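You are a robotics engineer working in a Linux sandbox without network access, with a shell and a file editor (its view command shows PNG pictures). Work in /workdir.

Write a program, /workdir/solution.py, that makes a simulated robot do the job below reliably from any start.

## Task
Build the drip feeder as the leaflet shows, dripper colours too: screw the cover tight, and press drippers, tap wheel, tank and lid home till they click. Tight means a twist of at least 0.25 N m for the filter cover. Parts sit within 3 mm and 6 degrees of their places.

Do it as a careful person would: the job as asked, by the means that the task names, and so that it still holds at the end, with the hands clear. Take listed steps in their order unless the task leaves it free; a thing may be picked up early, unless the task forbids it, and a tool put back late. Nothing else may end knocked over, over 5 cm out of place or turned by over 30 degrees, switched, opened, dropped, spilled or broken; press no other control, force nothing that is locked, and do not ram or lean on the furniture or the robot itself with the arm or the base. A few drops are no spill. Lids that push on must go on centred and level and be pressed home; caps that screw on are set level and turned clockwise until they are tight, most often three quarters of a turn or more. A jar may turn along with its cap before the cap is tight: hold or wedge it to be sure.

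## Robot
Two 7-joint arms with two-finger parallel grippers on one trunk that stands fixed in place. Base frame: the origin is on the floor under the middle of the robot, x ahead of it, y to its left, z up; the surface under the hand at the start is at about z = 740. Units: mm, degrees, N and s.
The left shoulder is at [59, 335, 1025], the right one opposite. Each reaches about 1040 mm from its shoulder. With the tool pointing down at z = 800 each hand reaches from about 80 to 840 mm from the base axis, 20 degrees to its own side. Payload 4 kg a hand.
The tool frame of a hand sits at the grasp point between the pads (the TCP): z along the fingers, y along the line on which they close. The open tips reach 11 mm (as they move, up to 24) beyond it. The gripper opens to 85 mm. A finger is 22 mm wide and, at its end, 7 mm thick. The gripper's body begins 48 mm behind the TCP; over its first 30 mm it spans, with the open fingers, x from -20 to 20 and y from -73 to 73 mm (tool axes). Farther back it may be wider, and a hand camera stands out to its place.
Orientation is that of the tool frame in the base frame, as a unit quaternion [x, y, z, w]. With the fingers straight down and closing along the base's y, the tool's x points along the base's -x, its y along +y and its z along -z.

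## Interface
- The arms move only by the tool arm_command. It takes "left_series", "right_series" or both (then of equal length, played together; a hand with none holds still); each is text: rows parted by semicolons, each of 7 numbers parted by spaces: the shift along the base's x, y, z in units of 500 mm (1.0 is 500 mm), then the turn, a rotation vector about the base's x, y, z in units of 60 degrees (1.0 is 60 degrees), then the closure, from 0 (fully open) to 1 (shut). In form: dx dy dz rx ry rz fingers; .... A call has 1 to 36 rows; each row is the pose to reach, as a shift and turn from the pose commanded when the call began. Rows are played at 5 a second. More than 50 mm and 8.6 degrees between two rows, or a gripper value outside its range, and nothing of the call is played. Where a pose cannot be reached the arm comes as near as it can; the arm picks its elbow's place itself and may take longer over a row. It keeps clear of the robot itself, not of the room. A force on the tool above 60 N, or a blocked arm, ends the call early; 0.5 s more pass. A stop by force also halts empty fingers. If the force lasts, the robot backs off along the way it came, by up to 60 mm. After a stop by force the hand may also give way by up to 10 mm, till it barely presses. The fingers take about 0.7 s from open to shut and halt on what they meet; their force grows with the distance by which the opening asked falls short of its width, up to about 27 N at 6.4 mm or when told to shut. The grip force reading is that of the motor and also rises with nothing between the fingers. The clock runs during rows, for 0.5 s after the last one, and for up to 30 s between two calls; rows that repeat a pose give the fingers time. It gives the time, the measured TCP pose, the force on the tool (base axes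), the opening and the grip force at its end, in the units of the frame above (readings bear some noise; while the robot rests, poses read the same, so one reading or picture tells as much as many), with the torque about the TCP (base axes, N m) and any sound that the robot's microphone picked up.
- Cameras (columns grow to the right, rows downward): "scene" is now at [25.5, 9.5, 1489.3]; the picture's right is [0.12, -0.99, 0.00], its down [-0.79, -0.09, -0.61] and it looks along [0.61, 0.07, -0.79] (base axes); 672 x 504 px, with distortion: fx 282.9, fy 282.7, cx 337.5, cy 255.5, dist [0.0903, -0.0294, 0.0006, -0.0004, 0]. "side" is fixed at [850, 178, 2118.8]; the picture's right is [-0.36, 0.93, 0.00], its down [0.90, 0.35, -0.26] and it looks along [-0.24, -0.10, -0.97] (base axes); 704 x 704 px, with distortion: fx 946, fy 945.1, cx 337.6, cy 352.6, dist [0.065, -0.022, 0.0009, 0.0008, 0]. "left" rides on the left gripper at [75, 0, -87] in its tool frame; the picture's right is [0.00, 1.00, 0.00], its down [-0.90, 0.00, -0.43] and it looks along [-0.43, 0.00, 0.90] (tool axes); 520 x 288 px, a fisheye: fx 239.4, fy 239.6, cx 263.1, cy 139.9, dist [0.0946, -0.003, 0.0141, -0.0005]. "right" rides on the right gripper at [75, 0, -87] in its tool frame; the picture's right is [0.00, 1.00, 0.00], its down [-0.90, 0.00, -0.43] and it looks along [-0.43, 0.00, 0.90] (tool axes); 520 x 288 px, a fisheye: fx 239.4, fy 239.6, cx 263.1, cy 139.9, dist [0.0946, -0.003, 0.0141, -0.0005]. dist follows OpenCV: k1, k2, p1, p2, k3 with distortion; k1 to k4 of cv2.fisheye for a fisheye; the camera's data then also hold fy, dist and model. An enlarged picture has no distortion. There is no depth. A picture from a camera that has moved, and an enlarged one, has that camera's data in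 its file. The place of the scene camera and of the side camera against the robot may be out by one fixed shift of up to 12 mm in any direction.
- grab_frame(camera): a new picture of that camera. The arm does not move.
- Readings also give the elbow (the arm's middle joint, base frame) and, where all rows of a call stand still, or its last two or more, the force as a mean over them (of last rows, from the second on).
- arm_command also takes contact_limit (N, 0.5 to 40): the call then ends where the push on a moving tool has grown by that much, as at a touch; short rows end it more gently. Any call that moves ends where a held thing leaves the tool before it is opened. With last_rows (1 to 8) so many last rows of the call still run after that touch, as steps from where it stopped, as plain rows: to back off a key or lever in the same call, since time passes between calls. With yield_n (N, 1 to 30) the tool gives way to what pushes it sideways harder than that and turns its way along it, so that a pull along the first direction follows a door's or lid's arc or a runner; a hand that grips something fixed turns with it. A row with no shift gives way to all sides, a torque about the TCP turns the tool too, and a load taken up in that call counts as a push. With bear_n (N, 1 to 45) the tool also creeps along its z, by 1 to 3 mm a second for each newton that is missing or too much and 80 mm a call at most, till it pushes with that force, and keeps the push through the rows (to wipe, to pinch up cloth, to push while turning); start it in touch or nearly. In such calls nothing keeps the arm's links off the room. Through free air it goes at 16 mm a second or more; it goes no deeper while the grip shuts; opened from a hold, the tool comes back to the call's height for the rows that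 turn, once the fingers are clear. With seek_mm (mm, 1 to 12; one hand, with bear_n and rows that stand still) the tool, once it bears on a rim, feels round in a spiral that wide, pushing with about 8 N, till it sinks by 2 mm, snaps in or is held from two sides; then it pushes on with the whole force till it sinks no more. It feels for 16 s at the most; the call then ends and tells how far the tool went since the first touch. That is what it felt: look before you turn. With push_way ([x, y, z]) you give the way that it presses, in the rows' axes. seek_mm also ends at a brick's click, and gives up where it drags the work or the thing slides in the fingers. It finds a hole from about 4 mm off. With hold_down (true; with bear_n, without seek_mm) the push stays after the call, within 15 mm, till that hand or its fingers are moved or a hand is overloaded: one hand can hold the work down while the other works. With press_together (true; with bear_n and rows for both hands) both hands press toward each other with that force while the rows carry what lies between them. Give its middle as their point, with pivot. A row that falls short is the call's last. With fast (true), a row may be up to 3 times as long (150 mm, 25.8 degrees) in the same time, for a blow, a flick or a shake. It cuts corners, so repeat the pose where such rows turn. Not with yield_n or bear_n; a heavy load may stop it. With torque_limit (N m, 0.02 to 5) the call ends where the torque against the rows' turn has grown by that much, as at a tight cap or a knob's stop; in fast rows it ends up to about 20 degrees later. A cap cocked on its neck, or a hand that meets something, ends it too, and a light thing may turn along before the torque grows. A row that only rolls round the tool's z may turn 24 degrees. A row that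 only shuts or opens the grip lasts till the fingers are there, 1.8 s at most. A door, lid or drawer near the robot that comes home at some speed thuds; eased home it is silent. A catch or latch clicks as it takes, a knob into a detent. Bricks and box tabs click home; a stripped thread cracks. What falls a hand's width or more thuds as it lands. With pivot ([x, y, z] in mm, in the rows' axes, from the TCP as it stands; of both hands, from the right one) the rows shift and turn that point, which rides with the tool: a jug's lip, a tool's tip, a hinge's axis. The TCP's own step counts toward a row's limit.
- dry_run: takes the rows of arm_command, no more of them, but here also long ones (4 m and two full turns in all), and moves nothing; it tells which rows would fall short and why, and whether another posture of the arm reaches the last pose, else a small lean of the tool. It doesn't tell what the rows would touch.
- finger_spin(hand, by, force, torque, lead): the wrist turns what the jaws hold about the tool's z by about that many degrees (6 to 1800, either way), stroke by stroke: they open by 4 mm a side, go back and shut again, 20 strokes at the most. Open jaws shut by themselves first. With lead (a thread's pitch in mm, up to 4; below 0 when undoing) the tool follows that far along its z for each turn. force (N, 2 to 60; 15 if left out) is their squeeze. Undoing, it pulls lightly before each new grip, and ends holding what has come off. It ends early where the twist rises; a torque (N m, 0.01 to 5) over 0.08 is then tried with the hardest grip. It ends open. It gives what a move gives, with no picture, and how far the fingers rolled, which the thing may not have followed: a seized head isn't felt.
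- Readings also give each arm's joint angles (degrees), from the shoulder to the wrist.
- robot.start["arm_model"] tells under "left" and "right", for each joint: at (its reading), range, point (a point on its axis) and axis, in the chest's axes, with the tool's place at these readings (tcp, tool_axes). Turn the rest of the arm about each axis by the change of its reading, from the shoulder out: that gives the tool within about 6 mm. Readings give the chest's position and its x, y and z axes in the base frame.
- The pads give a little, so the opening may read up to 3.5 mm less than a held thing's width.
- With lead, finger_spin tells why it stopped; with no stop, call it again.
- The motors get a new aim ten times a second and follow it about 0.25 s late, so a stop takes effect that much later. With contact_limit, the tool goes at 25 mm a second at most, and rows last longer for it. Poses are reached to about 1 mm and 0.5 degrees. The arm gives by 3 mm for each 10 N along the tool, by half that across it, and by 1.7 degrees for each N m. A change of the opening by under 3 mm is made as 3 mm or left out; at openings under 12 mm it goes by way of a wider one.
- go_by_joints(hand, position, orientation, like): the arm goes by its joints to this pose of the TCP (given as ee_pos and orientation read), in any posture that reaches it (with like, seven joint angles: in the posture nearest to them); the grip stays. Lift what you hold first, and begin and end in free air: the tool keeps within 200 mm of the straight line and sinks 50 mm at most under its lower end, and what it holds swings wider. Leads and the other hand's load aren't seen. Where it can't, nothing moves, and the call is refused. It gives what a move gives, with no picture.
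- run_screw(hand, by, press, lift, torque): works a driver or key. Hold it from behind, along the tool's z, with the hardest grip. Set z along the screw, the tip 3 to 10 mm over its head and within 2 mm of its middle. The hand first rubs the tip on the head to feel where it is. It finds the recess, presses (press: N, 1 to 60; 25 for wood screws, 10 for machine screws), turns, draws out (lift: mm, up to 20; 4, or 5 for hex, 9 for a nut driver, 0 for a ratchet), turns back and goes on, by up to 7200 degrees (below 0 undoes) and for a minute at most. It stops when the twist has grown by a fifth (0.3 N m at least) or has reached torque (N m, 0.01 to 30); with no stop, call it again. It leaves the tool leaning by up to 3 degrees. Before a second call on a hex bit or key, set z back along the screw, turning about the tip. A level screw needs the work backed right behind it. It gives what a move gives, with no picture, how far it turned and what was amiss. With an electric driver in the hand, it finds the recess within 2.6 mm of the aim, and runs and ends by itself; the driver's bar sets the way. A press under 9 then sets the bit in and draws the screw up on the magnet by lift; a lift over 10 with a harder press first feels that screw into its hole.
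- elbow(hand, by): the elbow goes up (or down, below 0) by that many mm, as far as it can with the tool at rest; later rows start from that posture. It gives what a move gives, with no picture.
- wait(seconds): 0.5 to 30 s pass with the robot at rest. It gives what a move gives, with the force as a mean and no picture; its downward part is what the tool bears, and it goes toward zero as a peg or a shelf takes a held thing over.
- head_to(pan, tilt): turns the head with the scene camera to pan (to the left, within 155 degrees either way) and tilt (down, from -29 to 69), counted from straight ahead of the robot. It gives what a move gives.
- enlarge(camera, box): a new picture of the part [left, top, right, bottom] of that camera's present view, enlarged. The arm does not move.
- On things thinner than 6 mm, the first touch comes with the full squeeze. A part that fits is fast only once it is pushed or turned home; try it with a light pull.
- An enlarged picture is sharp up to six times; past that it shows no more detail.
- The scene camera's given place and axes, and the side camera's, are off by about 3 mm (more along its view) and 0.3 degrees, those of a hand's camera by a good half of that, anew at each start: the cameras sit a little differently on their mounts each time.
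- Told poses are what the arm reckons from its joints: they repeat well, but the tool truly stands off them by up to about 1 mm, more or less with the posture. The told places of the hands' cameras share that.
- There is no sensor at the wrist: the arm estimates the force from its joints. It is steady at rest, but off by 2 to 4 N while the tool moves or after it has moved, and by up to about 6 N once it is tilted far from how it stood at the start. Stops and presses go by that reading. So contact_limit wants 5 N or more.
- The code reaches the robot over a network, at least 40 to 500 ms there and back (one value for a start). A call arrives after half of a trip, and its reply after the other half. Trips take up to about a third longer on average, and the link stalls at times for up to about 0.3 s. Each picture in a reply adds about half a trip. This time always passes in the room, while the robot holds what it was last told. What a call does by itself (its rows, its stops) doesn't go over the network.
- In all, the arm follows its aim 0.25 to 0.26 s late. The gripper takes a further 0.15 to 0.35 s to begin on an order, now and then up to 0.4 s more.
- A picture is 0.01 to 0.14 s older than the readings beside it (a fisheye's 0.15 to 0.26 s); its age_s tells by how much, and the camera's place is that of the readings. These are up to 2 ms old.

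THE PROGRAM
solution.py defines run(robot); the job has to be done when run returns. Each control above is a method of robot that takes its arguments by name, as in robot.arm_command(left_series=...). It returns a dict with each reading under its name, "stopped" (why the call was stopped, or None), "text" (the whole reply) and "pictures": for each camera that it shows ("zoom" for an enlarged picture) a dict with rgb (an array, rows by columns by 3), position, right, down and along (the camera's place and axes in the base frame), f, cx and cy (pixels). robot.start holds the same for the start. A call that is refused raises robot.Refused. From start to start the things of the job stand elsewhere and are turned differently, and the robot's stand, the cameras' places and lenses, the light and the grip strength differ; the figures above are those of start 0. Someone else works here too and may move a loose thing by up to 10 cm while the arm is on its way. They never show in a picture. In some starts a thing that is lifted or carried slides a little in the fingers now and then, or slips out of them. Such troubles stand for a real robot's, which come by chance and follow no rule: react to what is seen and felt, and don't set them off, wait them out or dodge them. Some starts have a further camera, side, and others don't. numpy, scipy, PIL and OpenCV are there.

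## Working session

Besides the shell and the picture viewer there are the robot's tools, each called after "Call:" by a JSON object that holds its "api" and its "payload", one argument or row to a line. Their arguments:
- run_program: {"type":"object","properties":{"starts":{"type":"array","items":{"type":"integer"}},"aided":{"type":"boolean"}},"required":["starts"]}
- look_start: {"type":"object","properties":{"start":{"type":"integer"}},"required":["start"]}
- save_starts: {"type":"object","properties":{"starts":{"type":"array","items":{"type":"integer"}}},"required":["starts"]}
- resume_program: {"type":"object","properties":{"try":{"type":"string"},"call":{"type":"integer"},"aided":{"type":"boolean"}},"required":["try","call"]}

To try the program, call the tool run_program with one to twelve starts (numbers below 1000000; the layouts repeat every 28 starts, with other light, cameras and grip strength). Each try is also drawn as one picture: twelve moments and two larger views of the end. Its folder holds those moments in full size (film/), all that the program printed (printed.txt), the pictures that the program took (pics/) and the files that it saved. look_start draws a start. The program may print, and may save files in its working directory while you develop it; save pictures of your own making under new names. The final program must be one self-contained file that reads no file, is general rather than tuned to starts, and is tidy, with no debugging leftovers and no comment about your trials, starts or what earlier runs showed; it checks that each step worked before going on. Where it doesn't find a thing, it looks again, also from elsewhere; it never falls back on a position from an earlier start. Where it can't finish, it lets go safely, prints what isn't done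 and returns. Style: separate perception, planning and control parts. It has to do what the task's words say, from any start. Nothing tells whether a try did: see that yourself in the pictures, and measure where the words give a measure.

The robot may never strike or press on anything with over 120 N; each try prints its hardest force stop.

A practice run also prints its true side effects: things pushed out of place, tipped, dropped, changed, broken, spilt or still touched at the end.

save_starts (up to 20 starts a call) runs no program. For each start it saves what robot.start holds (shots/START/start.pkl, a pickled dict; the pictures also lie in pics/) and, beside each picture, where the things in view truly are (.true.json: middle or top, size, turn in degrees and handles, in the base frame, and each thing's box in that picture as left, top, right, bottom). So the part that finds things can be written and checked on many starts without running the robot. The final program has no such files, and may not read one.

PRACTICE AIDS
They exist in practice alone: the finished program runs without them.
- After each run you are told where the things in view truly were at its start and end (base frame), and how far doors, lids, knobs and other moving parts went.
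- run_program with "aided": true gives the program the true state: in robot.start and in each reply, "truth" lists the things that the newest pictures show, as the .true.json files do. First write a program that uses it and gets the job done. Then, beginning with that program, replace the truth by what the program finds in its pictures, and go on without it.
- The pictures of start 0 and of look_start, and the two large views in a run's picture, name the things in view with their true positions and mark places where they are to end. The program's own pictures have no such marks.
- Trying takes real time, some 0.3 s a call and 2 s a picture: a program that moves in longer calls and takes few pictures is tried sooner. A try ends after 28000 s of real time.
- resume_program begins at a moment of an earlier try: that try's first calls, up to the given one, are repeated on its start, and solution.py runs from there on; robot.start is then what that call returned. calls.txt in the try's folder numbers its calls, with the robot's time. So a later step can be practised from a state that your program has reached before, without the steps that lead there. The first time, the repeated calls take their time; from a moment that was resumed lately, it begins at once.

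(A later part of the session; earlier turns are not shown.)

```bash
cd /workdir && cat src/c_perception.py | head -420
```

```text
# ----------------------------------------------------------------------------------------
# Perception: pictures, paints and edges
# ----------------------------------------------------------------------------------------

# Middle and spread of each paint in (log red/green, log blue/green, log brightness).
PAINTS = {
    "table": ((-0.23, 0.10, 4.7), (0.06, 0.07, 0.6)),
    "wood": ((0.28, -0.55, 5.0), (0.09, 0.14, 0.6)),
    "cloth": ((0.14, -0.29, 4.8), (0.05, 0.05, 0.5)),
    "red": ((1.15, -0.2, 4.8), (0.3, 0.2, 0.6)),
    "orange": ((1.05, -0.9, 4.8), (0.22, 0.33, 0.6)),
    "green": ((-0.8, -0.75, 4.5), (0.25, 0.25, 0.6)),
    "blue": ((-0.48, 0.58, 4.7), (0.17, 0.17, 0.6)),
    "yellow": ((0.28, -1.85, 5.2), (0.13, 0.5, 0.5)),
    "white": ((0.02, -0.09, 5.15), (0.07, 0.08, 0.35)),
    "black": ((0.05, -0.05, 3.8), (0.08, 0.09, 0.35)),
}
BLENDS = {"grey": ("white", "black", "cloth")}
FABRICS = ("cloth", "white", "wood", "orange", "red")
CLEAR_EDGE = 0.014
LEAST_SCORE = 0.3


class View:
    """A pinhole picture and the place it was taken from."""

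    def __init__(self, rgb, frame, focal, middle):
        self.rgb, self.frame, self.focal, self.middle = rgb, frame, focal, middle
        self.size = vec(*rgb.shape[1::-1])

    @classmethod
    def of(cls, picture):
        axes = Rotation.from_matrix(np.array([picture[key] for key in ("right", "down", "along")]).T)
        return cls(np.asarray(picture["rgb"]), Frame(vec(*picture["position"]), axes.as_matrix()),
                   float(picture["f"]), vec(picture["cx"], picture["cy"]))

    @classmethod
    def mosaic(cls, tiles):
        """One view out of several that were taken from the same place."""
        focal = min(tile.focal for tile in tiles)
        low = np.min([-tile.middle / tile.focal for tile in tiles], 0) * focal
        high = np.max([(tile.size - tile.middle) / tile.focal for tile in tiles], 0) * focal
        rgb = np.zeros((*(high - low).astype(int)[::-1], 3), np.uint8)
        for tile in tiles:
            scale = focal / tile.focal
            mapping = np.c_[scale * np.eye(2), -low - scale * tile.middle]
            cv2.warpAffine(tile.rgb, mapping, rgb.shape[1::-1], rgb, borderMode=cv2.BORDER_TRANSPARENT)
        return cls(rgb, tiles[0].frame, focal, -low)

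    @property
    def eye(self):
        return self.frame.p

    def project(self, points):
        local = self.frame.to_local(points)
        return local[..., :2] / np.maximum(local[..., 2:], 1) * self.focal + self.middle

    def shows(self, points, margin=0.0):
        pixels = self.project(points)
        return ((pixels > margin) & (pixels < self.size - 1 - margin)).all(-1)

    def on_level(self, pixel, z):
        ray = self.frame.R @ np.r_[(pixel - self.middle) / self.focal, 1]
        return self.eye + ray * (z - self.eye[2]) / min(ray[2], -0.05)

    def scale(self, point):
        """Pixels to a millimetre at this point."""
        return self.focal / max(self.frame.to_local(point)[2], 1)

    @cached_property
    def smooth(self):
        return cv2.GaussianBlur(self.rgb.astype(np.float32), (0, 0), 0.8)

    @cached_property
    def paints(self):
        """For each paint, how likely each pixel is to show it."""
        red, green, blue = cv2.split(np.log(self.smooth + 10))
        tones = red - green, blue - green, np.maximum(np.maximum(red, green), blue)
        odds = {name: np.square(np.square(1 / (1 + sum(np.square((tone - mean) / spread) for tone, mean, spread
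                                                       in zip(tones, *paint)) / 5))) / float(np.prod(paint[1]))
                for name, paint in PAINTS.items()}
        total = sum(odds.values()) + 1e-3
        paints = {name: value / total * self.rgb.any(2) for name, value in odds.items()}
        return paints | {name: sum(paints[one] for one in blend) for name, blend in BLENDS.items()}

    def sample(self, image, pixels):
        grid = np.atleast_3d(pixels).astype(np.float32)
        return cv2.remap(image, grid[..., 0], grid[..., 1], cv2.INTER_LINEAR, borderMode=cv2.BORDER_REPLICATE)

    def cover(self, hulls, grow=0):
        """Mask of the pixels covered by these convex hulls."""
        mask = np.zeros(self.rgb.shape[:2], np.uint8)
        for hull in hulls:
            fill_hull(mask, self.project(hull), 1)
        return cv2.dilate(mask, np.ones((2 * grow + 1,) * 2, np.uint8)) > 0

    def edge_offsets(self, pixels, normals, reach, breadth):
        """How far along each normal the nearest clear edge lies, and how strong it is over `breadth` pixels."""
        steps = np.arange(-np.ceil(reach) - 1.5, np.ceil(reach) + 1.6, 0.5)
        lines = pixels[:, None] + steps[:, None] * normals[:, None]
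        sideways = np.linspace(-0.5, 0.5, int(breadth / 2) + 2)[:, None, None, None] * breadth * normals[:, None, ::-1] * vec(1, -1)
        profile = sum(self.sample(self.smooth, lines + aside) for aside in sideways) / len(sideways)
        slope = (profile[:, 4:] - profile[:, :-4]) / 2
        tone = profile.mean(1, keepdims=True)
        strength = norm(contrast(slope, tone))
        before, here, after, steps = strength[:, :-2], strength[:, 1:-1], strength[:, 2:], steps[3:-3]
        merit = np.minimum(here, 0.05 + here / 3) * np.exp(-(steps / reach) ** 2) * (here >= before) * (here > after)
        pick = np.arange(len(pixels)), merit.argmax(1)
        bend = np.minimum(before[pick] - 2 * here[pick] + after[pick], -1e-9)
        offsets = steps[pick[1]] + np.clip(0.25 * (before[pick] - after[pick]) / bend, -0.25, 0.25)
        return offsets, here[pick] * (merit[pick] > 0)


def contrast(slope, tone):
    """A colour slope against the colour around it; a change of hue counts for more than one of light."""
    shading = (slope * unit(tone)).sum(-1, keepdims=True) * unit(tone)
    return (shading + 2.5 * (slope - shading)) / (norm(tone)[..., None] + 40)


def edge_field(rgb):
    """At each pixel the edge's direction as (cos, sin) of twice its angle, times its clearness."""
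    across, down = (contrast(cv2.Sobel(rgb, -1, *order, scale=1 / 8), rgb) for order in ((1, 0), (0, 1)))
    twice = np.dstack([(across ** 2 - down ** 2).sum(-1), 2 * (across * down).sum(-1)])
    clearness = np.clip(np.sqrt(norm(twice)) / CLEAR_EDGE / 2 - 0.3, 0, 1)
    return cv2.GaussianBlur((unit(twice) * clearness[..., None]).astype(np.float32), (0, 0), 0.7)


def fill_hull(canvas, pixels, value):
    corners = cv2.convexHull(np.clip(np.round(pixels * 16), -1e6, 1e6).astype(np.int32))
    cv2.fillConvexPoly(canvas, corners, value, shift=4)


def blobs(mask, least_area):
    """Middle, lower corner and upper corner of each large enough blob, largest first."""
    _, _, stats, middles = cv2.connectedComponentsWithStats(mask.astype(np.uint8))
    order = [i for i in np.argsort(-stats[:, 4]) if i and stats[i, 4] >= least_area]
    return [(middles[i], stats[i, :2], stats[i, :2] + stats[i, 2:4]) for i in order]


# ----------------------------------------------------------------------------------------
# Perception: matching and fitting models
# ----------------------------------------------------------------------------------------

def match_things(view, things, low, high, cell, unsure=None):
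    """Slide each thing, level, to where it fits best in a box of the picture, and score it.

    The picture is shrunk by `cell`. The paint of the pixels `unsure` tells nothing.
    """
    size = np.maximum(((high - low) / cell).astype(int), 1)

    def shrunk(image):
        crop = cv2.warpAffine(image, np.c_[np.eye(2), -low], (size * cell).astype(int), borderMode=cv2.BORDER_REPLICATE)
        return cv2.resize(crop, size, interpolation=cv2.INTER_AREA)

    def overlap(image, template):
        return cv2.matchTemplate(image, template.astype(np.float32), cv2.TM_CCORR)

    doubt = 0 if unsure is None else shrunk(unsure.astype(np.float32))
    paints = {paint: shrunk(view.paints[paint]) * (1 - doubt) for _, paint in things[0].patches(view.eye)
              if paint != "hollow"}
    edges, matched = edge_field(shrunk(view.smooth)), []
    for thing in things:
        patches = [(view.project(hull) / cell, paint) for hull, paint in thing.patches(view.eye)]
        spread = np.vstack([pixels for pixels, _ in patches])
        origin = spread.min(0) - 3
        canvas = np.zeros(np.minimum(spread.max(0) + 4 - origin, size).astype(int)[::-1], np.uint8)
        labels = {paint: i + 1 for i, (_, paint) in enumerate(patches)}
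        for pixels, paint in patches:
            fill_hull(canvas, pixels - origin, labels[paint])
        masks = {paint: canvas == labels[paint] for paint in paints}
        band = (cv2.dilate(canvas, np.ones((5, 5), np.uint8)) > 0) & (canvas == 0)
        painted = sum(overlap(paints[paint] + 0.2 * doubt, mask) for paint, mask in masks.items())
        painted /= sum(mask.sum() for mask in masks.values()) + 2 * overlap(paints[thing.colour], band) + 1

        pixels, normals, lengths = draw_outline(view, *thing.outline(view.eye))
        spots = np.clip(np.round(pixels / cell - origin).astype(int), 0, np.array(canvas.shape[::-1]) - 1)
        lines = np.zeros((*canvas.shape, 2))
        np.add.at(lines, tuple(spots.T[::-1]), doubled(normals) * lengths[:, None] / lengths.sum())

        _, score, _, at = cv2.minMaxLoc((painted + 0.15) * (overlap(edges, lines) + 0.15))
        pixel = view.project(thing.centre) + low + (np.array(at) + 0.5 - origin) * cell - 0.5
        shift = view.on_level(pixel, thing.centre[2]) - thing.centre
        matched.append(replace(thing.moved(Frame(shift, np.eye(3))), score=score))
    return sorted(matched, key=lambda thing: -thing.score)


def draw_outline(view, points, stretches):
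    """Pixels, normals and lengths in the picture of an outline's samples."""
    pixels = view.project(points)
    along = 100 * (view.project(points + stretches / 100) - pixels)
    return pixels, unit(along)[:, ::-1] * vec(1, -1), norm(along)


def doubled(normals):
    """Directions as (cos, sin) of twice their angle, so that opposite ones are alike."""
    return np.c_[normals ** 2 @ (1, -1), 2 * normals.prod(1)]


def slide_outline(view, thing, blockers, slack):
    """Shift a thing level, by up to `slack`, and turn it a little, to where its outline lies most on edges."""
    points, stretches = unhidden(*thing.outline(view.eye), view.eye, blockers)
    points, stretches = points[view.shows(points)], stretches[view.shows(points)]
    if not len(points):
        return thing
    lines = doubled(draw_outline(view, points, stretches)[1])
    edges = cv2.GaussianBlur(edge_field(view.smooth), (0, 0), 0.5 * view.scale(thing.centre))
    steps = np.arange(-slack, slack + 0.1)
    motions = [Frame(vec(x, y, 0), np.eye(3)) @ Frame(thing.centre - spin @ thing.centre, spin)
               for spin in turn(UP, np.linspace(-0.15, 0.15, 5) * slack) for x in steps for y in steps]
    pixels = view.project(np.array([motion.to_world(points) for motion in motions]))
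    return thing.moved(motions[(view.sample(edges, pixels) * lines).sum((1, 2)).argmax()])


@dataclass
class Fit:
    """A fitted thing with the lengths (mm) of its visible outline that do and do not lie on edges."""
    thing: object
    hit: float
    missed: float

    @property
    def support(self):
        return self.hit / (self.hit + self.missed + 1e-9)


def fit_edges(view, thing, spreads, reach, blockers=(), axes=np.eye(3)):
    """Move a thing till its outline lies on the picture's edges.

    `spreads` tell how far it is expected to shift (mm) along and turn (degrees) about the axes,
    `reach` how far from the outline (pixels) edges are sought at first.
    """
    stiffness = 1 / np.square(np.r_[spreads[:3], np.radians(spreads[3:])] + 1e-5)
    total, scale = np.zeros(6), view.scale(thing.centre)
    for turn_number, span in enumerate(np.r_[reach, np.geomspace(reach, max(2, 0.5 * scale), 5)]):
        if turn_number % 4 == 0:
            points, stretches = unhidden(*thing.outline(view.eye), view.eye, blockers)
            points, stretches = points[view.shows(points, 3)], stretches[view.shows(points, 3)]
            if len(points) < 12:
                return Fit(thing, 0.0, 1.0)
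        pixels, normals, lengths = draw_outline(view, points, stretches)
        offsets, strength = view.edge_offsets(pixels, normals, span, np.clip(1.8 * scale, 2.6, 11))
        local = view.frame.to_local(points)
        gain = np.c_[normals, -(normals * local[:, :2]).sum(1) / local[:, 2]] * view.focal / local[:, 2:]
        gain = gain @ view.frame.R.T
        rows = np.c_[gain @ axes, cross(points - thing.centre, gain) @ axes]
        clear = np.clip(strength / CLEAR_EDGE - 0.4, 0, 1)
        trust, step = clear * np.minimum(lengths / lengths.mean(), 1), np.zeros(6)
        for tolerance in (span, span / 2, span / 3):
            weights = trust / (1 + ((offsets - rows @ step) / tolerance) ** 2) ** 2 / span
            step = np.linalg.solve((rows.T * weights) @ rows + np.diag(stiffness),
                                   rows.T @ (weights * offsets) - stiffness * total)
        total += step
        spin = Rotation.from_rotvec(axes @ step[3:]).as_matrix()
        motion = Frame(thing.centre + axes @ step[:3] - spin @ thing.centre, spin)
        thing, points, stretches = thing.moved(motion), motion.to_world(points), stretches @ spin.T
    hits = clear * np.exp(-((offsets - rows @ step) / (0.6 * span)) ** 4)
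    return Fit(thing, hits @ lengths / scale, (1 - hits) @ lengths / scale)


def find_camera_error(view, gripper):
    """How far (tool axes) a hand's camera truly sits from its told place, by where it sees the pads."""
    fit = fit_edges(view, gripper, (5, 5, 5, 0, 0, 0), 5 * view.scale(gripper.centre))
    return -gripper.tool.to_local(fit.thing.centre) if fit.support > 0.5 else None


def paint_share(view, part, unsure):
    """How much of a part's picture has the paint that it should have; unsure pixels count little."""
    patches = [(view.project(hull), paint) for hull, paint in part.patches(view.eye)]
    spread = np.vstack([pixels for pixels, _ in patches])
    low, high = np.clip([spread.min(0), spread.max(0) + 2], 0, view.size).astype(int)
    canvas, window = np.zeros((high - low)[::-1] + 1, np.uint8), np.s_[low[1]:high[1], low[0]:high[0]]
    for label, (pixels, _) in enumerate(patches):
        fill_hull(canvas, pixels - low, label + 1)
    shares = [np.where(unsure[window], 0.2, view.paints[paint][window])[canvas[:-1, :-1] == label + 1]
              for label, (_, paint) in enumerate(patches) if paint != "hollow"]
    return float(np.concatenate(shares + [[0]]).mean())


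# ----------------------------------------------------------------------------------------
# Perception: finding the fixtures, the leaflet's colours and the parts
# ----------------------------------------------------------------------------------------

GRID_LOW, GRID_HIGH, GRID_CELL = vec(120, -960), vec(1200, 960), 4.0


def level_grid(view):
    """The pixels that show a grid over the plane of the table's top."""
    x, y = np.meshgrid(*(np.arange(low, high, GRID_CELL) for low, high in zip(GRID_LOW, GRID_HIGH)), indexing="ij")
    points = np.stack([x, y, np.full(x.shape, TABLE_Z)], -1)
    return view.project(points), view.shows(points)


def find_table(view):
    """The corners of the table's top, as far as it shows."""
    pixels, shown = level_grid(view)
    labels, count = ndimage.label(ndimage.binary_opening((view.sample(view.paints["table"], pixels) > 0.5) & shown, iterations=4))
    large = np.flatnonzero(np.bincount(labels.ravel()) * GRID_CELL ** 2 > 150 ** 2)
    cells = np.argwhere(np.isin(labels, large[large > 0]))
    return GRID_LOW + GRID_CELL * cv2.boxPoints(cv2.minAreaRect(cells.astype(np.int32)))


def match_fixture(view, found):
    """The best rough match of a fixture in the neighbourhood of a guess."""
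    scale = view.scale(found.centre)
    for yaws, cell, margin in ((np.arange(-40.0, 41.0, 4.0), 10, 220), (np.arange(-3.0, 3.1), 4, 60)):
        guesses = [replace(found, frame=found.frame.turned(turn(UP, yaw), found.centre)) for yaw in yaws]
        pixels = view.project(np.vstack([hull for hull, _ in found.patches(view.eye)]))
        found = match_things(view, guesses, pixels.min(0) - margin * scale, pixels.max(0) + margin * scale,
                             cell * scale)[0]
    return found


def find_fixture(view, kind, places, height_spread):
    """The board, feeder or leaflet, sought around these places."""
    found = max((match_fixture(view, kind(Frame(place, np.eye(3)))) for place in places), key=lambda one: one.score)
    fits = [fit_edges(view, replace(found, frame=found.frame.shifted(shift)), (20, 20, height_spread, 0, 0, 5),
                      8 * view.scale(found.centre)) for shift in (0 * X, 6 * X, -6 * X, 10 * X, -10 * X)]
    best = max(fits, key=lambda fit: fit.support)
    return replace(best.thing, score=best.support)


def find_fixtures(view):
    """The world of the table, the board, the feeder and the leaflet, from a view of the whole table."""
    def all_over(z):
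        return [vec(*table.mean(0) + (x, y), z) for x in (0, 200, -200) for y in (0, -300, 300)]

    table = find_table(view)
    board = find_fixture(view, Board, all_over(BOARD_Z), 15)
    leaflet = find_fixture(view, Leaflet, all_over(board.centre[2] + TABLE_Z - BOARD_Z), 2)
    return World(table, board, find_fixture(view, Feeder, [board.centre], 2), leaflet)


def read_colour_order(view, leaflet):
    """The dripper colours of the leaflet's view from above, left to right, or None."""
    across, up = np.meshgrid(np.arange(0, -leaflet.WIDTH / 2, -0.5), np.arange(0, leaflet.LENGTH / 3, 0.5))
    pixels = view.project(leaflet.sheet.to_world(np.stack([0 * up, across, up], -1)))
    dots = []
    for colour in DRIPPER_COLOURS:
        inked = (view.sample(view.paints[colour], pixels) > 0.4).astype(np.uint8)
        dots += [(*middle, colour) for middle, _, _ in blobs(cv2.dilate(inked, np.ones((5, 5), np.uint8)), 120)]
    for first in dots:
        row = sorted(dot for dot in dots if abs(dot[1] - first[1]) < 12)
        gaps = np.diff([dot[0] for dot in row])
        if len(row) == len(Feeder.HOLES) and gaps.max() < 1.3 * gaps.min():
            return [dot[2] for dot in row]
    return None


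def attitudes(shape):
    """Axes along which a loose part may point."""
    tilts = (0, 18, 60, 76, 90, 104, 120, 180) if shape.long else (0, 15, 30, 45, 60, 90, 130, 150, 180)
    counts = [1 if tilt % 180 == 0 else 30 if shape.long and tilt == 90 else 16 if 40 < tilt < 125 else 8
              for tilt in tilts]
    return [turn(UP, 360 * i / count) @ turn(Y, tilt) @ UP for tilt, count in zip(tilts, counts) for i in range(count)]


def is_stable(part):
    """Whether the part stands or lies as it would on level ground."""
    return part.axis[2] > 0.99 or (part.shape.long and abs(part.axis[2]) < 0.1)


def settled(view, world, part, window):
    """The part slid along its line of sight, by `window` at most, to each place where it rests; the nearest first."""
    ray = (view.eye - part.centre) / (view.eye - part.centre)[2]
    rises = np.linspace(-window, window, 21)
    gaps = world.drop_heights(part, part.centre + rises[:, None] * ray, 3.5 + 1 / view.scale(part.centre))
    rises = sorted((rises - gaps)[np.abs(gaps) <= window / 10], key=abs)
    return [replace(part, centre=part.centre + ray * rise) for i, rise in enumerate(rises)
            if all(abs(rise - nearer) > 4 for nearer in rises[:i])]


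def refine_loose(view, world, part, unsure, blockers, reach):
    """Fit a part that rests somewhere; gives the evidence for it, and the part scored by edges and paints."""
    tilt = 2.5 if is_stable(part) else 10
    part = max((fit_edges(view, spun, (12, 12, 5, tilt, tilt, 15), reach, blockers) for spun in part.spins()),
               key=lambda fit: fit.hit).thing
    if is_stable(part):
        part, tilt = replace(part, axis=unit(part.axis * (UP if part.axis[2] > 0.5 else 1 - UP))), 0.2
    rests = settled(view, world, part, 10)
    fit = fit_edges(view, (rests + [part])[0], (8, 8, 0.5 if rests else 4, tilt, tilt, 10), reach / 2 + 1, blockers)
    paint = paint_share(view, fit.thing, unsure)
    usual = (1 if rests else 0.85) * (1 if is_stable(fit.thing) else 0.85 if fit.thing.axis[2] > -0.5 else 0.65)
    return fit.hit * fit.support * (0.5 + paint) * usual, replace(fit.thing, score=fit.support * np.sqrt(paint))


def fit_in_box(view, world, shape, colour, low, high, unsure, blockers, expected=None):
    """The best fit of a shape whose middle shows in or near a box of the picture; `expected` is a further guess."""
    middle = (low + high) / 2
    ground = view.on_level(middle, BOARD_Z + shape.radius)
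    ground[2] = world.floor_under(ground[None], 3)[0]
    guesses = []
    for axis in attitudes(shape):
        lift = -Part(shape, colour, np.zeros(3), axis).footing()[:, 2].min()
        guesses.append(Part(shape, colour, view.on_level(middle, ground[2] + lift), axis))
    scale = view.scale(guesses[0].centre)
    margin = 1.5 * shape.size * scale
    cell = max(np.sqrt(shape.radius) * scale / 3.2, 1)
    matches = match_things(view, guesses, low - margin, high + margin, cell, unsure)
    matches.sort(key=lambda part: -part.score * (1 if is_stable(part) else 0.85))
    picks = []
    for part in matches:
        spacing = 13 if len(picks) < 4 else 40
        if len(picks) < 7 and part.score > max(0.13, 0.55 * matches[0].score) \
                and all(angle_between(part.axis, pick.axis) > spacing for pick in picks):
            picks.append(part)
    picks = [one for part in picks for one in settled(view, world, part, 22)[:2] or [part]]
    picks += match_things(view, [expected], low - margin, high + margin, cell, unsure) if expected else []
    fits = [refine_loose(view, world, part, unsure, blockers, 2 + 1.5 * cell) for part in picks]
    return max(fits, key=lambda fit: fit[0], default=(0, None))[1]


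def find_parts(view, world, shape, colour, count, taken, blockers):
    """Up to `count` loose parts of one kind outside the pixels `taken`, best first."""
    found, tried, taken = [], [], taken.copy()
    scale = view.scale(view.on_level(view.size / 2, BOARD_Z))
    grain = np.ones((int(0.38 * min(shape.radius, shape.half) * scale) + 1,) * 2, np.uint8)
    while len(tried) < count + 6:
        mask = cv2.morphologyEx(((view.paints[colour] > 0.5) & ~taken).astype(np.uint8), cv2.MORPH_OPEN, grain)
```

```bash
cd /workdir && sed -n 420,530p src/c_perception.py; cat src/d_kinematics.py src/e1_paths.py
```

```text
        mask = cv2.morphologyEx(((view.paints[colour] > 0.5) & ~taken).astype(np.uint8), cv2.MORPH_OPEN, grain)
        spots = [spot for spot in blobs(mask, 0.35 * (shape.radius * scale) ** 2)
                 if all(norm(spot[0] - old) > 2 for old in tried) and norm(spot[2] - spot[1]) < 220 * scale
                 and inset(world.table, view.on_level(spot[0], BOARD_Z)) > -15]
        if not spots:
            break
        middle, low, high = spots[0]
        tried.append(middle)
        part = fit_in_box(view, world, shape, colour, low, high, taken, blockers)
        if part is None:
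            continue
        inner, outer = (view.cover(part.hulls(), grow) for grow in (2, 2 + int(5 * scale)))
        part.score *= 1 - (view.paints[colour] * ~taken)[outer & ~inner].mean()
        if part.score > LEAST_SCORE:
            found.append(part)
            taken |= inner
    return sorted(found, key=lambda part: -part.score)[:count]


def find_heaps(view, world):
    """The cloths: whatever large thing lies on the table and is not of the kit."""
    pixels, shown = level_grid(view)
    top = view.cover([np.c_[world.table, np.full(4, TABLE_Z)]]) & ~hidden_by(view, world.solids()[1:])
    fabric = (view.sample(sum(view.paints[paint] for paint in FABRICS) * top, pixels) > 0.5) & shown
    labels, count = ndimage.label(ndimage.binary_opening(ndimage.binary_closing(fabric, iterations=2), iterations=3))
    heaps = [ndimage.binary_fill_holes(labels == i + 1) for i in range(count)]
    depth = ndimage.distance_transform_edt
    return [Heap(GRID_LOW, GRID_CELL, GRID_CELL * (depth(~heap) - depth(heap)))
            for heap in heaps if heap.sum() * GRID_CELL ** 2 > 80 ** 2]


def hidden_by(view, solids, grow=0):
    """Mask of the pixels behind those of the solids that lie before the camera."""
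    corners = [solid.corners() for solid in solids]
    return view.cover([points for points in corners if view.frame.to_local(points)[:, 2].min() > 5], grow)


def find_again(view, world, part, gripper):
    """A loose part, which the world does not list, as it lies now near where it was; or None."""
    unsure = hidden_by(view, gripper.solids() + solids_of(world.loose + world.built))
    pixel, slack = view.project(part.centre), 8 * view.scale(part.centre)
    found = fit_in_box(view, world, part.shape, part.colour, pixel - slack, pixel + slack, unsure,
                       world.floors() + gripper.solids(), part)
    return found if found is not None and found.score > LEAST_SCORE else None


def fit_held(view, gripper, part):
    """A part between the pads, where it was or where it has slid to; None if it does not show there."""
    sight, across = unit(part.centre - view.eye), gripper.tool.R[:, 1]
    axes = np.array([cross(across, sight), across, sight]).T
    blockers, scale = gripper.solids(), view.scale(part.centre)
    unsure = hidden_by(view, blockers)
    soft = FITTINGS[part.shape].soft   # then its size in the picture does not tell how far away it is
    part = replace(part, squash=soft * across * 0.8 * max(1 - gripper.opening / 2 / part.shape.radius, 0))

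    def tried(shift, swing):
        start = replace(part, centre=part.centre + axes[:, 0] * shift, axis=turn(across, swing) @ part.axis)
        wobble = 6 if part.shape.lobes else 1
        spreads = 2, 0.6, 0.02 if soft else 3, wobble, 3, wobble
        fit = max((fit_edges(view, spun, spreads, 2.5 * scale, blockers, axes) for spun in start.spins()),
                  key=lambda fit: fit.hit)
        fit = fit_edges(view, fit.thing, spreads, scale, blockers, axes)
        paint = paint_share(view, fit.thing, unsure)
        return fit.hit * fit.support * (0.5 + paint), replace(fit.thing, score=fit.support * np.sqrt(paint))

    evidence, found = tried(0, 0.0)
    if found.score < 0.6 or norm(found.centre - part.centre) > 2.5:
        others = [tried(shift, swing) for shift in (0, 4, -4, 8, -8) for swing in (0.0, 15.0, -15.0, 32.0, -32.0)]
        _, found = max([(1.1 * evidence, found)] + others, key=lambda one: one[0])
    return replace(found, squash=np.zeros(3)) if found.score > LEAST_SCORE else None


def fit_feeder(view, world, point, blockers, slack):
    """The feeder as it stands now, at most about `slack` from where it was; None if it is plainly not there.

    The fit is truest around `point`. With too little of it in sight, it is taken to stand as before.
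    """
    assembly = slide_outline(view, Assembly(world.feeder, world.built, point), blockers, slack)
    fit = fit_edges(view, assembly, (3, 3, 1, 0, 0, 1), 1.8 * view.scale(point), blockers)
    if fit.hit + fit.missed < 240:
        return world.feeder
    return fit.thing.feeder if fit.support > 0.45 else None


def fit_upright(view, part, blockers):
    """A part that stands at its height but has some play, as it stands now; None if too little of it shows."""
    fit = fit_edges(view, part, (1.5, 1.5, 0.3, 0, 0, 0), 2 * view.scale(part.centre), blockers)
    return fit.thing if fit.hit > 50 and fit.support > 0.5 else None


def fit_seated(view, part, blockers):
    """A part as it sits at or near its place, or None if it does not show there."""
    scale = view.scale(part.centre)
    fits = [fit_edges(view, replace(part, centre=part.centre + rise * UP), (1, 1, 3, 3, 3, 0), 2 * scale, blockers)
            for rise in (0, 3, 6, 10)]
    best = max(fits, key=lambda fit: fit.hit * fit.support)
    return best.thing if best.support > 0.45 else None


def find_loose(view, world, wanted, hidden):
    """The wanted kinds of parts that lie loose in a view of the table, outside the pixels `hidden`."""
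    taken = hidden | hidden_by(view, solids_of(world.built) + world.leaflet.solids()[:1], 3)
    found = []
    for shape, colour in sorted(set(wanted), key=lambda kind: (SEARCH_ORDER.index(kind[0]), kind[1])):
        alike = colour in ("black", "grey") and hidden_by(view, world.feeder.solids(), 3)
        for part in find_parts(view, world, shape, colour, wanted.count((shape, colour)), taken | alike, world.floors()[1:]):
            taken |= view.cover(part.hulls(), 2)
            found.append(part)
    return found


# ----------------------------------------------------------------------------------------
# Planning: arm kinematics
# ----------------------------------------------------------------------------------------

class ArmModel:
    """Forward and inverse kinematics of one 7-joint arm (roll and pitch joints by turns)."""

    SWIVELS = np.arange(-10.0, 81.0, 15.0)   # elbow, outward from straight up
    BEST_SWIVEL = 30.0

    def __init__(self, model, chest):
        self.at = np.array(model["at"], float)
        self.limits = np.array(model["range"], float)
        self.points = chest.to_world(model["point"])
        self.axes = unit(np.array(model["axis"], float) @ chest.R.T)
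        tool = Rotation.from_matrix(chest.R @ np.array(model["tool_axes"]).T).as_matrix()
        self.tool = Frame(chest.to_world(model["tcp"]), tool)
        tcp, axes, points, directions = (a[0] for a in self.forward(np.zeros((1, 7))))
        self.signs = np.sign(directions[:, 1] + directions[:, 2])
        self.zero_axes = axes
        self.shoulder = vec(*points[0, :2], points[1, 2])
        self.upper, self.fore = points[3, 2] - points[1, 2], points[5, 2] - points[3, 2]
        self.hand = tcp[2] - points[5, 2]
        self.side = np.sign(self.shoulder[1])

    def forward(self, joints):
        """TCP, tool axes, joint points and joint axes for a stack of postures."""
        R = np.tile(np.eye(3), (len(joints), 1, 1))
        shift = np.zeros((len(joints), 3))
        points, directions = [], []
        for i in range(7):
            points.append(R @ self.points[i] + shift)
            directions.append(R @ self.axes[i])
            R = R @ turn(self.axes[i], joints[:, i] - self.at[i])
            shift = points[-1] - R @ self.points[i]
        return R @ self.tool.p + shift, R @ self.tool.R, np.stack(points, 1), np.stack(directions, 1)

    def pose(self, joints):
        p, R, _, _ = self.forward(joints[None])
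        return Frame(p[0], R[0])

    def postures(self, p, R):
        """Closed-form postures [pose, choice, joint] and their costs (infinite if out of range)."""
        span = (p - self.hand * R[:, :, 2] - self.shoulder)[:, None]
        length = norm(span)[..., None]
        along = span / length
        outward = self.side * unit(cross(UP, along))
        upward = self.side * cross(along, outward)
        reach = (self.upper ** 2 - self.fore ** 2 + length ** 2) / (2 * length)
        radius = np.sqrt(np.maximum(self.upper ** 2 - reach ** 2, 1e-6))
        swivel = np.radians(self.SWIVELS)[None, :, None]
        elbow = reach * along + radius * (np.cos(swivel) * upward + np.sin(swivel) * outward)

        def roll_pitch(direction):
            roll = np.degrees(np.arctan2(direction[..., 1], direction[..., 0])).ravel()
            pitch = angle_between(direction, UP).ravel()
            return roll, pitch, turn(UP, roll) @ turn(Y, pitch)

        q1, q2, shoulder = roll_pitch(elbow)
        q3, q4, bend = roll_pitch(np.einsum("nji,nj->ni", shoulder, (span - elbow).reshape(-1, 3)))
        wanted = np.repeat(R @ self.zero_axes.T, len(self.SWIVELS), 0)
        rest = (shoulder @ bend).transpose(0, 2, 1) @ wanted
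        q5, q6, wrist = roll_pitch(rest[:, :, 2])
        last = wrist.transpose(0, 2, 1) @ rest
        q7 = np.degrees(np.arctan2(last[:, 1, 0], last[:, 0, 0]))
        plain = np.stack([q1, q2, q3, q4, q5, q6, q7], -1).reshape(len(p), -1, 7)
        flipped = plain * vec(1, 1, 1, 1, 1, -1, 1) + vec(0, 0, 0, 0, 180, 0, 180)
        joints = (np.concatenate([plain, flipped], 1) * self.signs + 180) % 360 - 180
        room = norm(span + vec(0, 2 * self.shoulder[1], 0))   # from the wrist to the other arm's shoulder
        costs = self.cost(joints, np.tile(self.SWIVELS, 2)) + np.clip(270 - room, 0, None) / 25
        return joints, np.where((length[..., 0] < self.upper + self.fore - 6) & (room > 190), costs, np.inf)

    def swivel(self, joints):
        _, _, _, elbow, _, wrist, _ = self.forward(joints[None])[2][0] - self.shoulder
        outward = self.side * unit(cross(UP, wrist))
        return np.degrees(np.arctan2(elbow @ outward, self.side * elbow @ cross(unit(wrist), outward)))

    def cost(self, joints, swivel):
        """Grows near joint limits, an upright upper arm, a straight wrist and an odd elbow."""
        margin = np.minimum(joints - self.limits[:, 0], self.limits[:, 1] - joints)
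        cost = 2 * (np.clip(1 - margin / 30, 0, 1) ** 2).sum(-1)
        cost += 2 * np.clip(1 - np.abs(joints[..., [1, 5]]) / 30, 0, 1).sum(-1)
        cost += ((swivel - self.BEST_SWIVEL) / 45) ** 2 + 0.7 * (joints[..., 5] < 0)
        return np.where(margin.min(-1) > 7, cost, np.inf)

    def best_posture(self, frame, near):
        """The best posture for a pose, seen from the posture `near`, and its cost."""
        joints, costs = (a[0] for a in self.postures(frame.p[None], frame.R[None]))
        best = (costs + np.abs(joints - near).max(1) / 150).argmin()
        return joints[best], costs[best]

    def follow(self, joints, frame):
        """The posture next to `joints` that puts the tool at the frame, or None."""
        joints = joints.copy()
        for _ in range(25):
            p, R, points, directions = (a[0] for a in self.forward(joints[None]))
            error = np.r_[frame.p - p, 300 * np.radians(rotvec(frame.R @ R.T))]
            if norm(error) < 0.3:
                inside = (joints > self.limits[:, 0] + 2) & (joints < self.limits[:, 1] - 2)
                return joints if inside.all() else None
            jacobian = np.hstack([cross(directions, p - points), 300 * directions]).T
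            step = jacobian.T @ np.linalg.solve(jacobian @ jacobian.T + 30 * np.eye(6), error)
            joints += np.degrees(step) * min(1, 0.25 / max(np.abs(step).max(), 1e-9))
        return None


# ----------------------------------------------------------------------------------------
# Planning: free space and paths
# ----------------------------------------------------------------------------------------

ARCHES = np.array([(0, 0, 0), (0, 0, 30), (0, 0, 70), (-40, 0, 120), (-100, 0, 60), (-120, 0, 180)], float)
PATH_ROOM = 22.0   # the gap that a travelling hand keeps
BRISK, GENTLE = (46.0, 8.2), (18.0, 6.0)   # shift and turn from row to row, of an empty and of a loaded hand


def parking_place(side):
    return vec(380, 560 * side, 1000)


def obstacles(world, model, without=None):
    """The solids that this arm must keep off, the other, parked hand among them."""
    parked = Cylinder(parking_place(-model.side) + 200 * UP, UP, 220, 100)
    return world.solids(without) + [parked]


def clearance(solids, p, R, spheres, cap=30.0):
    """Least gap (up to `cap`) between the solids and spheres carried by each of the tool poses."""
    points = (spheres[:, :3] @ R.transpose(0, 2, 1) + p[:, None]).reshape(-1, 3)
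    radii = np.tile(spheres[:, 3], len(p))
    gaps = np.full(len(points), cap)
    low, high = (points - radii[:, None]).min(0) - cap, (points + radii[:, None]).max(0) + cap
    for solid in solids:
        if (solid.centre + solid.extent > low).all() and (solid.centre - solid.extent < high).all():
            near = np.flatnonzero(points[:, 2] - radii - cap < solid.centre[2] + solid.extent[2])
            gaps[near] = np.minimum(gaps[near], solid.distance(points[near]) - radii[near])
    return gaps.reshape(len(p), -1).min(1)


def shortfall(value, wanted):
    """0 when a clearance is as wanted, 1 when there is none."""
    return np.clip(1 - value / wanted, 0, None)


def part_spheres(part):
    """Spheres that enclose a part."""
    shape = part.shape
    heights = np.linspace(-1, 1, 5) * max(shape.half - shape.radius / 2, 0)
    return np.array([(*part.at(h), 1.15 * shape.radius) for h in heights])


def path_shares():
    """Along a fine path: how much of the way is done, and how much of the arch is risen."""
    share = np.linspace(0, 1, 121)
    return share * share * (3 - 2 * share), np.sin(np.pi / 2 * np.clip(np.minimum(share, 1 - share) / 0.3, 0, 1))


def straight_path(start, goal, long_way):
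    """Tool poses of a straight travel that rolls the short or the long way round."""
    swing = align(start.R[:, 2], goal.R[:, 2])
    twist = rotvec(start.R.T @ swing.T @ goal.R)[2]
    twist -= 360 * np.sign(twist) * long_way
    travel, _ = path_shares()
    return start.p + np.outer(travel, goal.p - start.p), turns(np.outer(travel, rotvec(swing))) @ start.R @ turn(UP, travel * twist)


def joint_path(model, joints, end, start, goal):
    """Tool poses of a travel on which all joints move evenly."""
    travel, _ = path_shares()
    p, R, _, _ = model.forward(joints + np.outer(travel, end - joints))
    p += np.outer(1 - travel, start.p - p[0]) + np.outer(travel, goal.p - p[-1])
    return p, turns(np.outer(1 - travel, rotvec(start.R @ R[0].T)) + np.outer(travel, rotvec(goal.R @ R[-1].T))) @ R


def space_rows(p, R, step, turn_step):
    """Pick from a fine path the poses that make rows of even length, gentler at both ends."""
    length = np.r_[0, np.cumsum(np.maximum(norm(np.diff(p, axis=0)) / step, turn_between(R[1:], R[:-1]) / turn_step))]
    ease = min(0.4, length[-1] / 3)
    marks = np.r_[np.linspace(ease, length[-1] - ease, int(np.ceil(length[-1] - 2 * ease)) + 1), length[-1]]
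    at = np.interp(marks, length, np.arange(len(p)))
    before = np.minimum(at.astype(int), len(p) - 2)
    return [Frame(p[i] + s * (p[i + 1] - p[i]), turns(s * rotvec(R[i + 1] @ R[i].T)) @ R[i])
            for i, s in zip(before, at - before)]


class PathPlanner:
    """Finds clear ways that an arm can follow; `spheres` stand for its hand and what that holds."""

    def __init__(self, model, solids, spheres, pace):
        self.model, self.solids, self.spheres, self.pace = model, solids, spheres, pace

    def gaps(self, p, R):
        return clearance(self.solids, p, R, self.spheres)

    def follow(self, joints, rows):
        """The posture in which the rows leave the arm, or None if it cannot follow them."""
        for row in rows:
            joints = self.model.follow(joints, row)
            if joints is None:
                break
        return joints

    def arched(self, joints, p, R):
        """The rows of the lowest arch of a path that is clear and can be followed, and the posture at its end."""
        ends, tries = self.gaps(p[[0, -1]], R[[0, -1]]), 0
        for lift in ARCHES:
            raised = p + np.outer(path_shares()[1], lift)
            needed = np.minimum(ends[0] + norm(raised - p[0]) / 8, ends[1] + norm(raised - p[-1]) / 8) - 1
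            if tries < 3 and (self.gaps(raised[::2], R[::2]) >= np.minimum(needed[::2], PATH_ROOM)).all():
                rows, tries = space_rows(raised, R, *self.pace), tries + 1
                posture = self.follow(joints, rows)
                if posture is not None:
                    return rows, posture
        return None, None

    def legs(self, joints, start, goal):
        """Direct ways into a fair posture as (rows, posture at the end), best first."""
        model, found = self.model, []
        end, fair = model.best_posture(goal, joints)
        for path in (straight_path(start, goal, False), straight_path(start, goal, True),
                     joint_path(model, joints, end, start, goal)):
            rows, posture = self.arched(joints, *path)
            excess = model.cost(posture, model.swivel(posture)) - min(fair, 6) if rows else np.inf
            if excess < 3.5:
                found.append((excess + len(rows) * self.pace[1] / 120, rows, posture))
                if found[-1][0] < 2.2:
                    break
        return [leg[1:] for leg in sorted(found, key=lambda leg: leg[0])]

    def waypoints(self, start, goal):
        """Free poses to go by when there is no direct way: backed off from either end, then out in the open."""
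        poses = [end.shifted(rise * UP - back * end.R[:, 2]) for back, rise in ((70, 30), (20, 110)) for end in (start, goal)]
        places = vec(500, 200 * self.model.side, 1020), vec(620, 380 * self.model.side, 1020)
        poses += [Frame(place, R) for place in places for R in (goal.R, start.R)]
        poses += [Frame(place, tool_axes(yaw, lean)) for lean in (0.0, 45.0, -45.0) for place in places
                  for yaw in (0.0, 90.0, 270.0, 180.0)]
        return [pose for pose in poses if self.gaps(pose.p[None], pose.R[None])[0] > 10]

    def routes(self, joints, start, goal):
        """The rows of ways to the goal, the direct ones first."""
        for rows, _ in self.legs(joints, start, goal):
            yield rows
        for waypoint in self.waypoints(start, goal):
            for first, posture in self.legs(joints, start, waypoint):
                for second, _ in self.legs(posture, waypoint, goal):
                    yield first + second

    def way_out(self, joints, start):
        """The straight shift that best takes the hand clear of what it has let go."""
        shares, back = np.linspace(0.15, 1, 7), -start.R[:, 2]

        def merit(shift):
            gaps = self.gaps(start.p + np.outer(shares, shift), np.tile(start.R, (len(shares), 1, 1)))
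            reachable = self.follow(joints, [start.shifted(shift * share) for share in shares[::3]]) is not None
            return 5 * min(gaps.min(), 3) + gaps[-1] + 30 * reachable

        inward = unit(self.model.shoulder - start.p)
        return max((60 * unit(way) for way in (back, back + UP, UP, UP + back + inward / 2, back + inward / 2)), key=merit)
```

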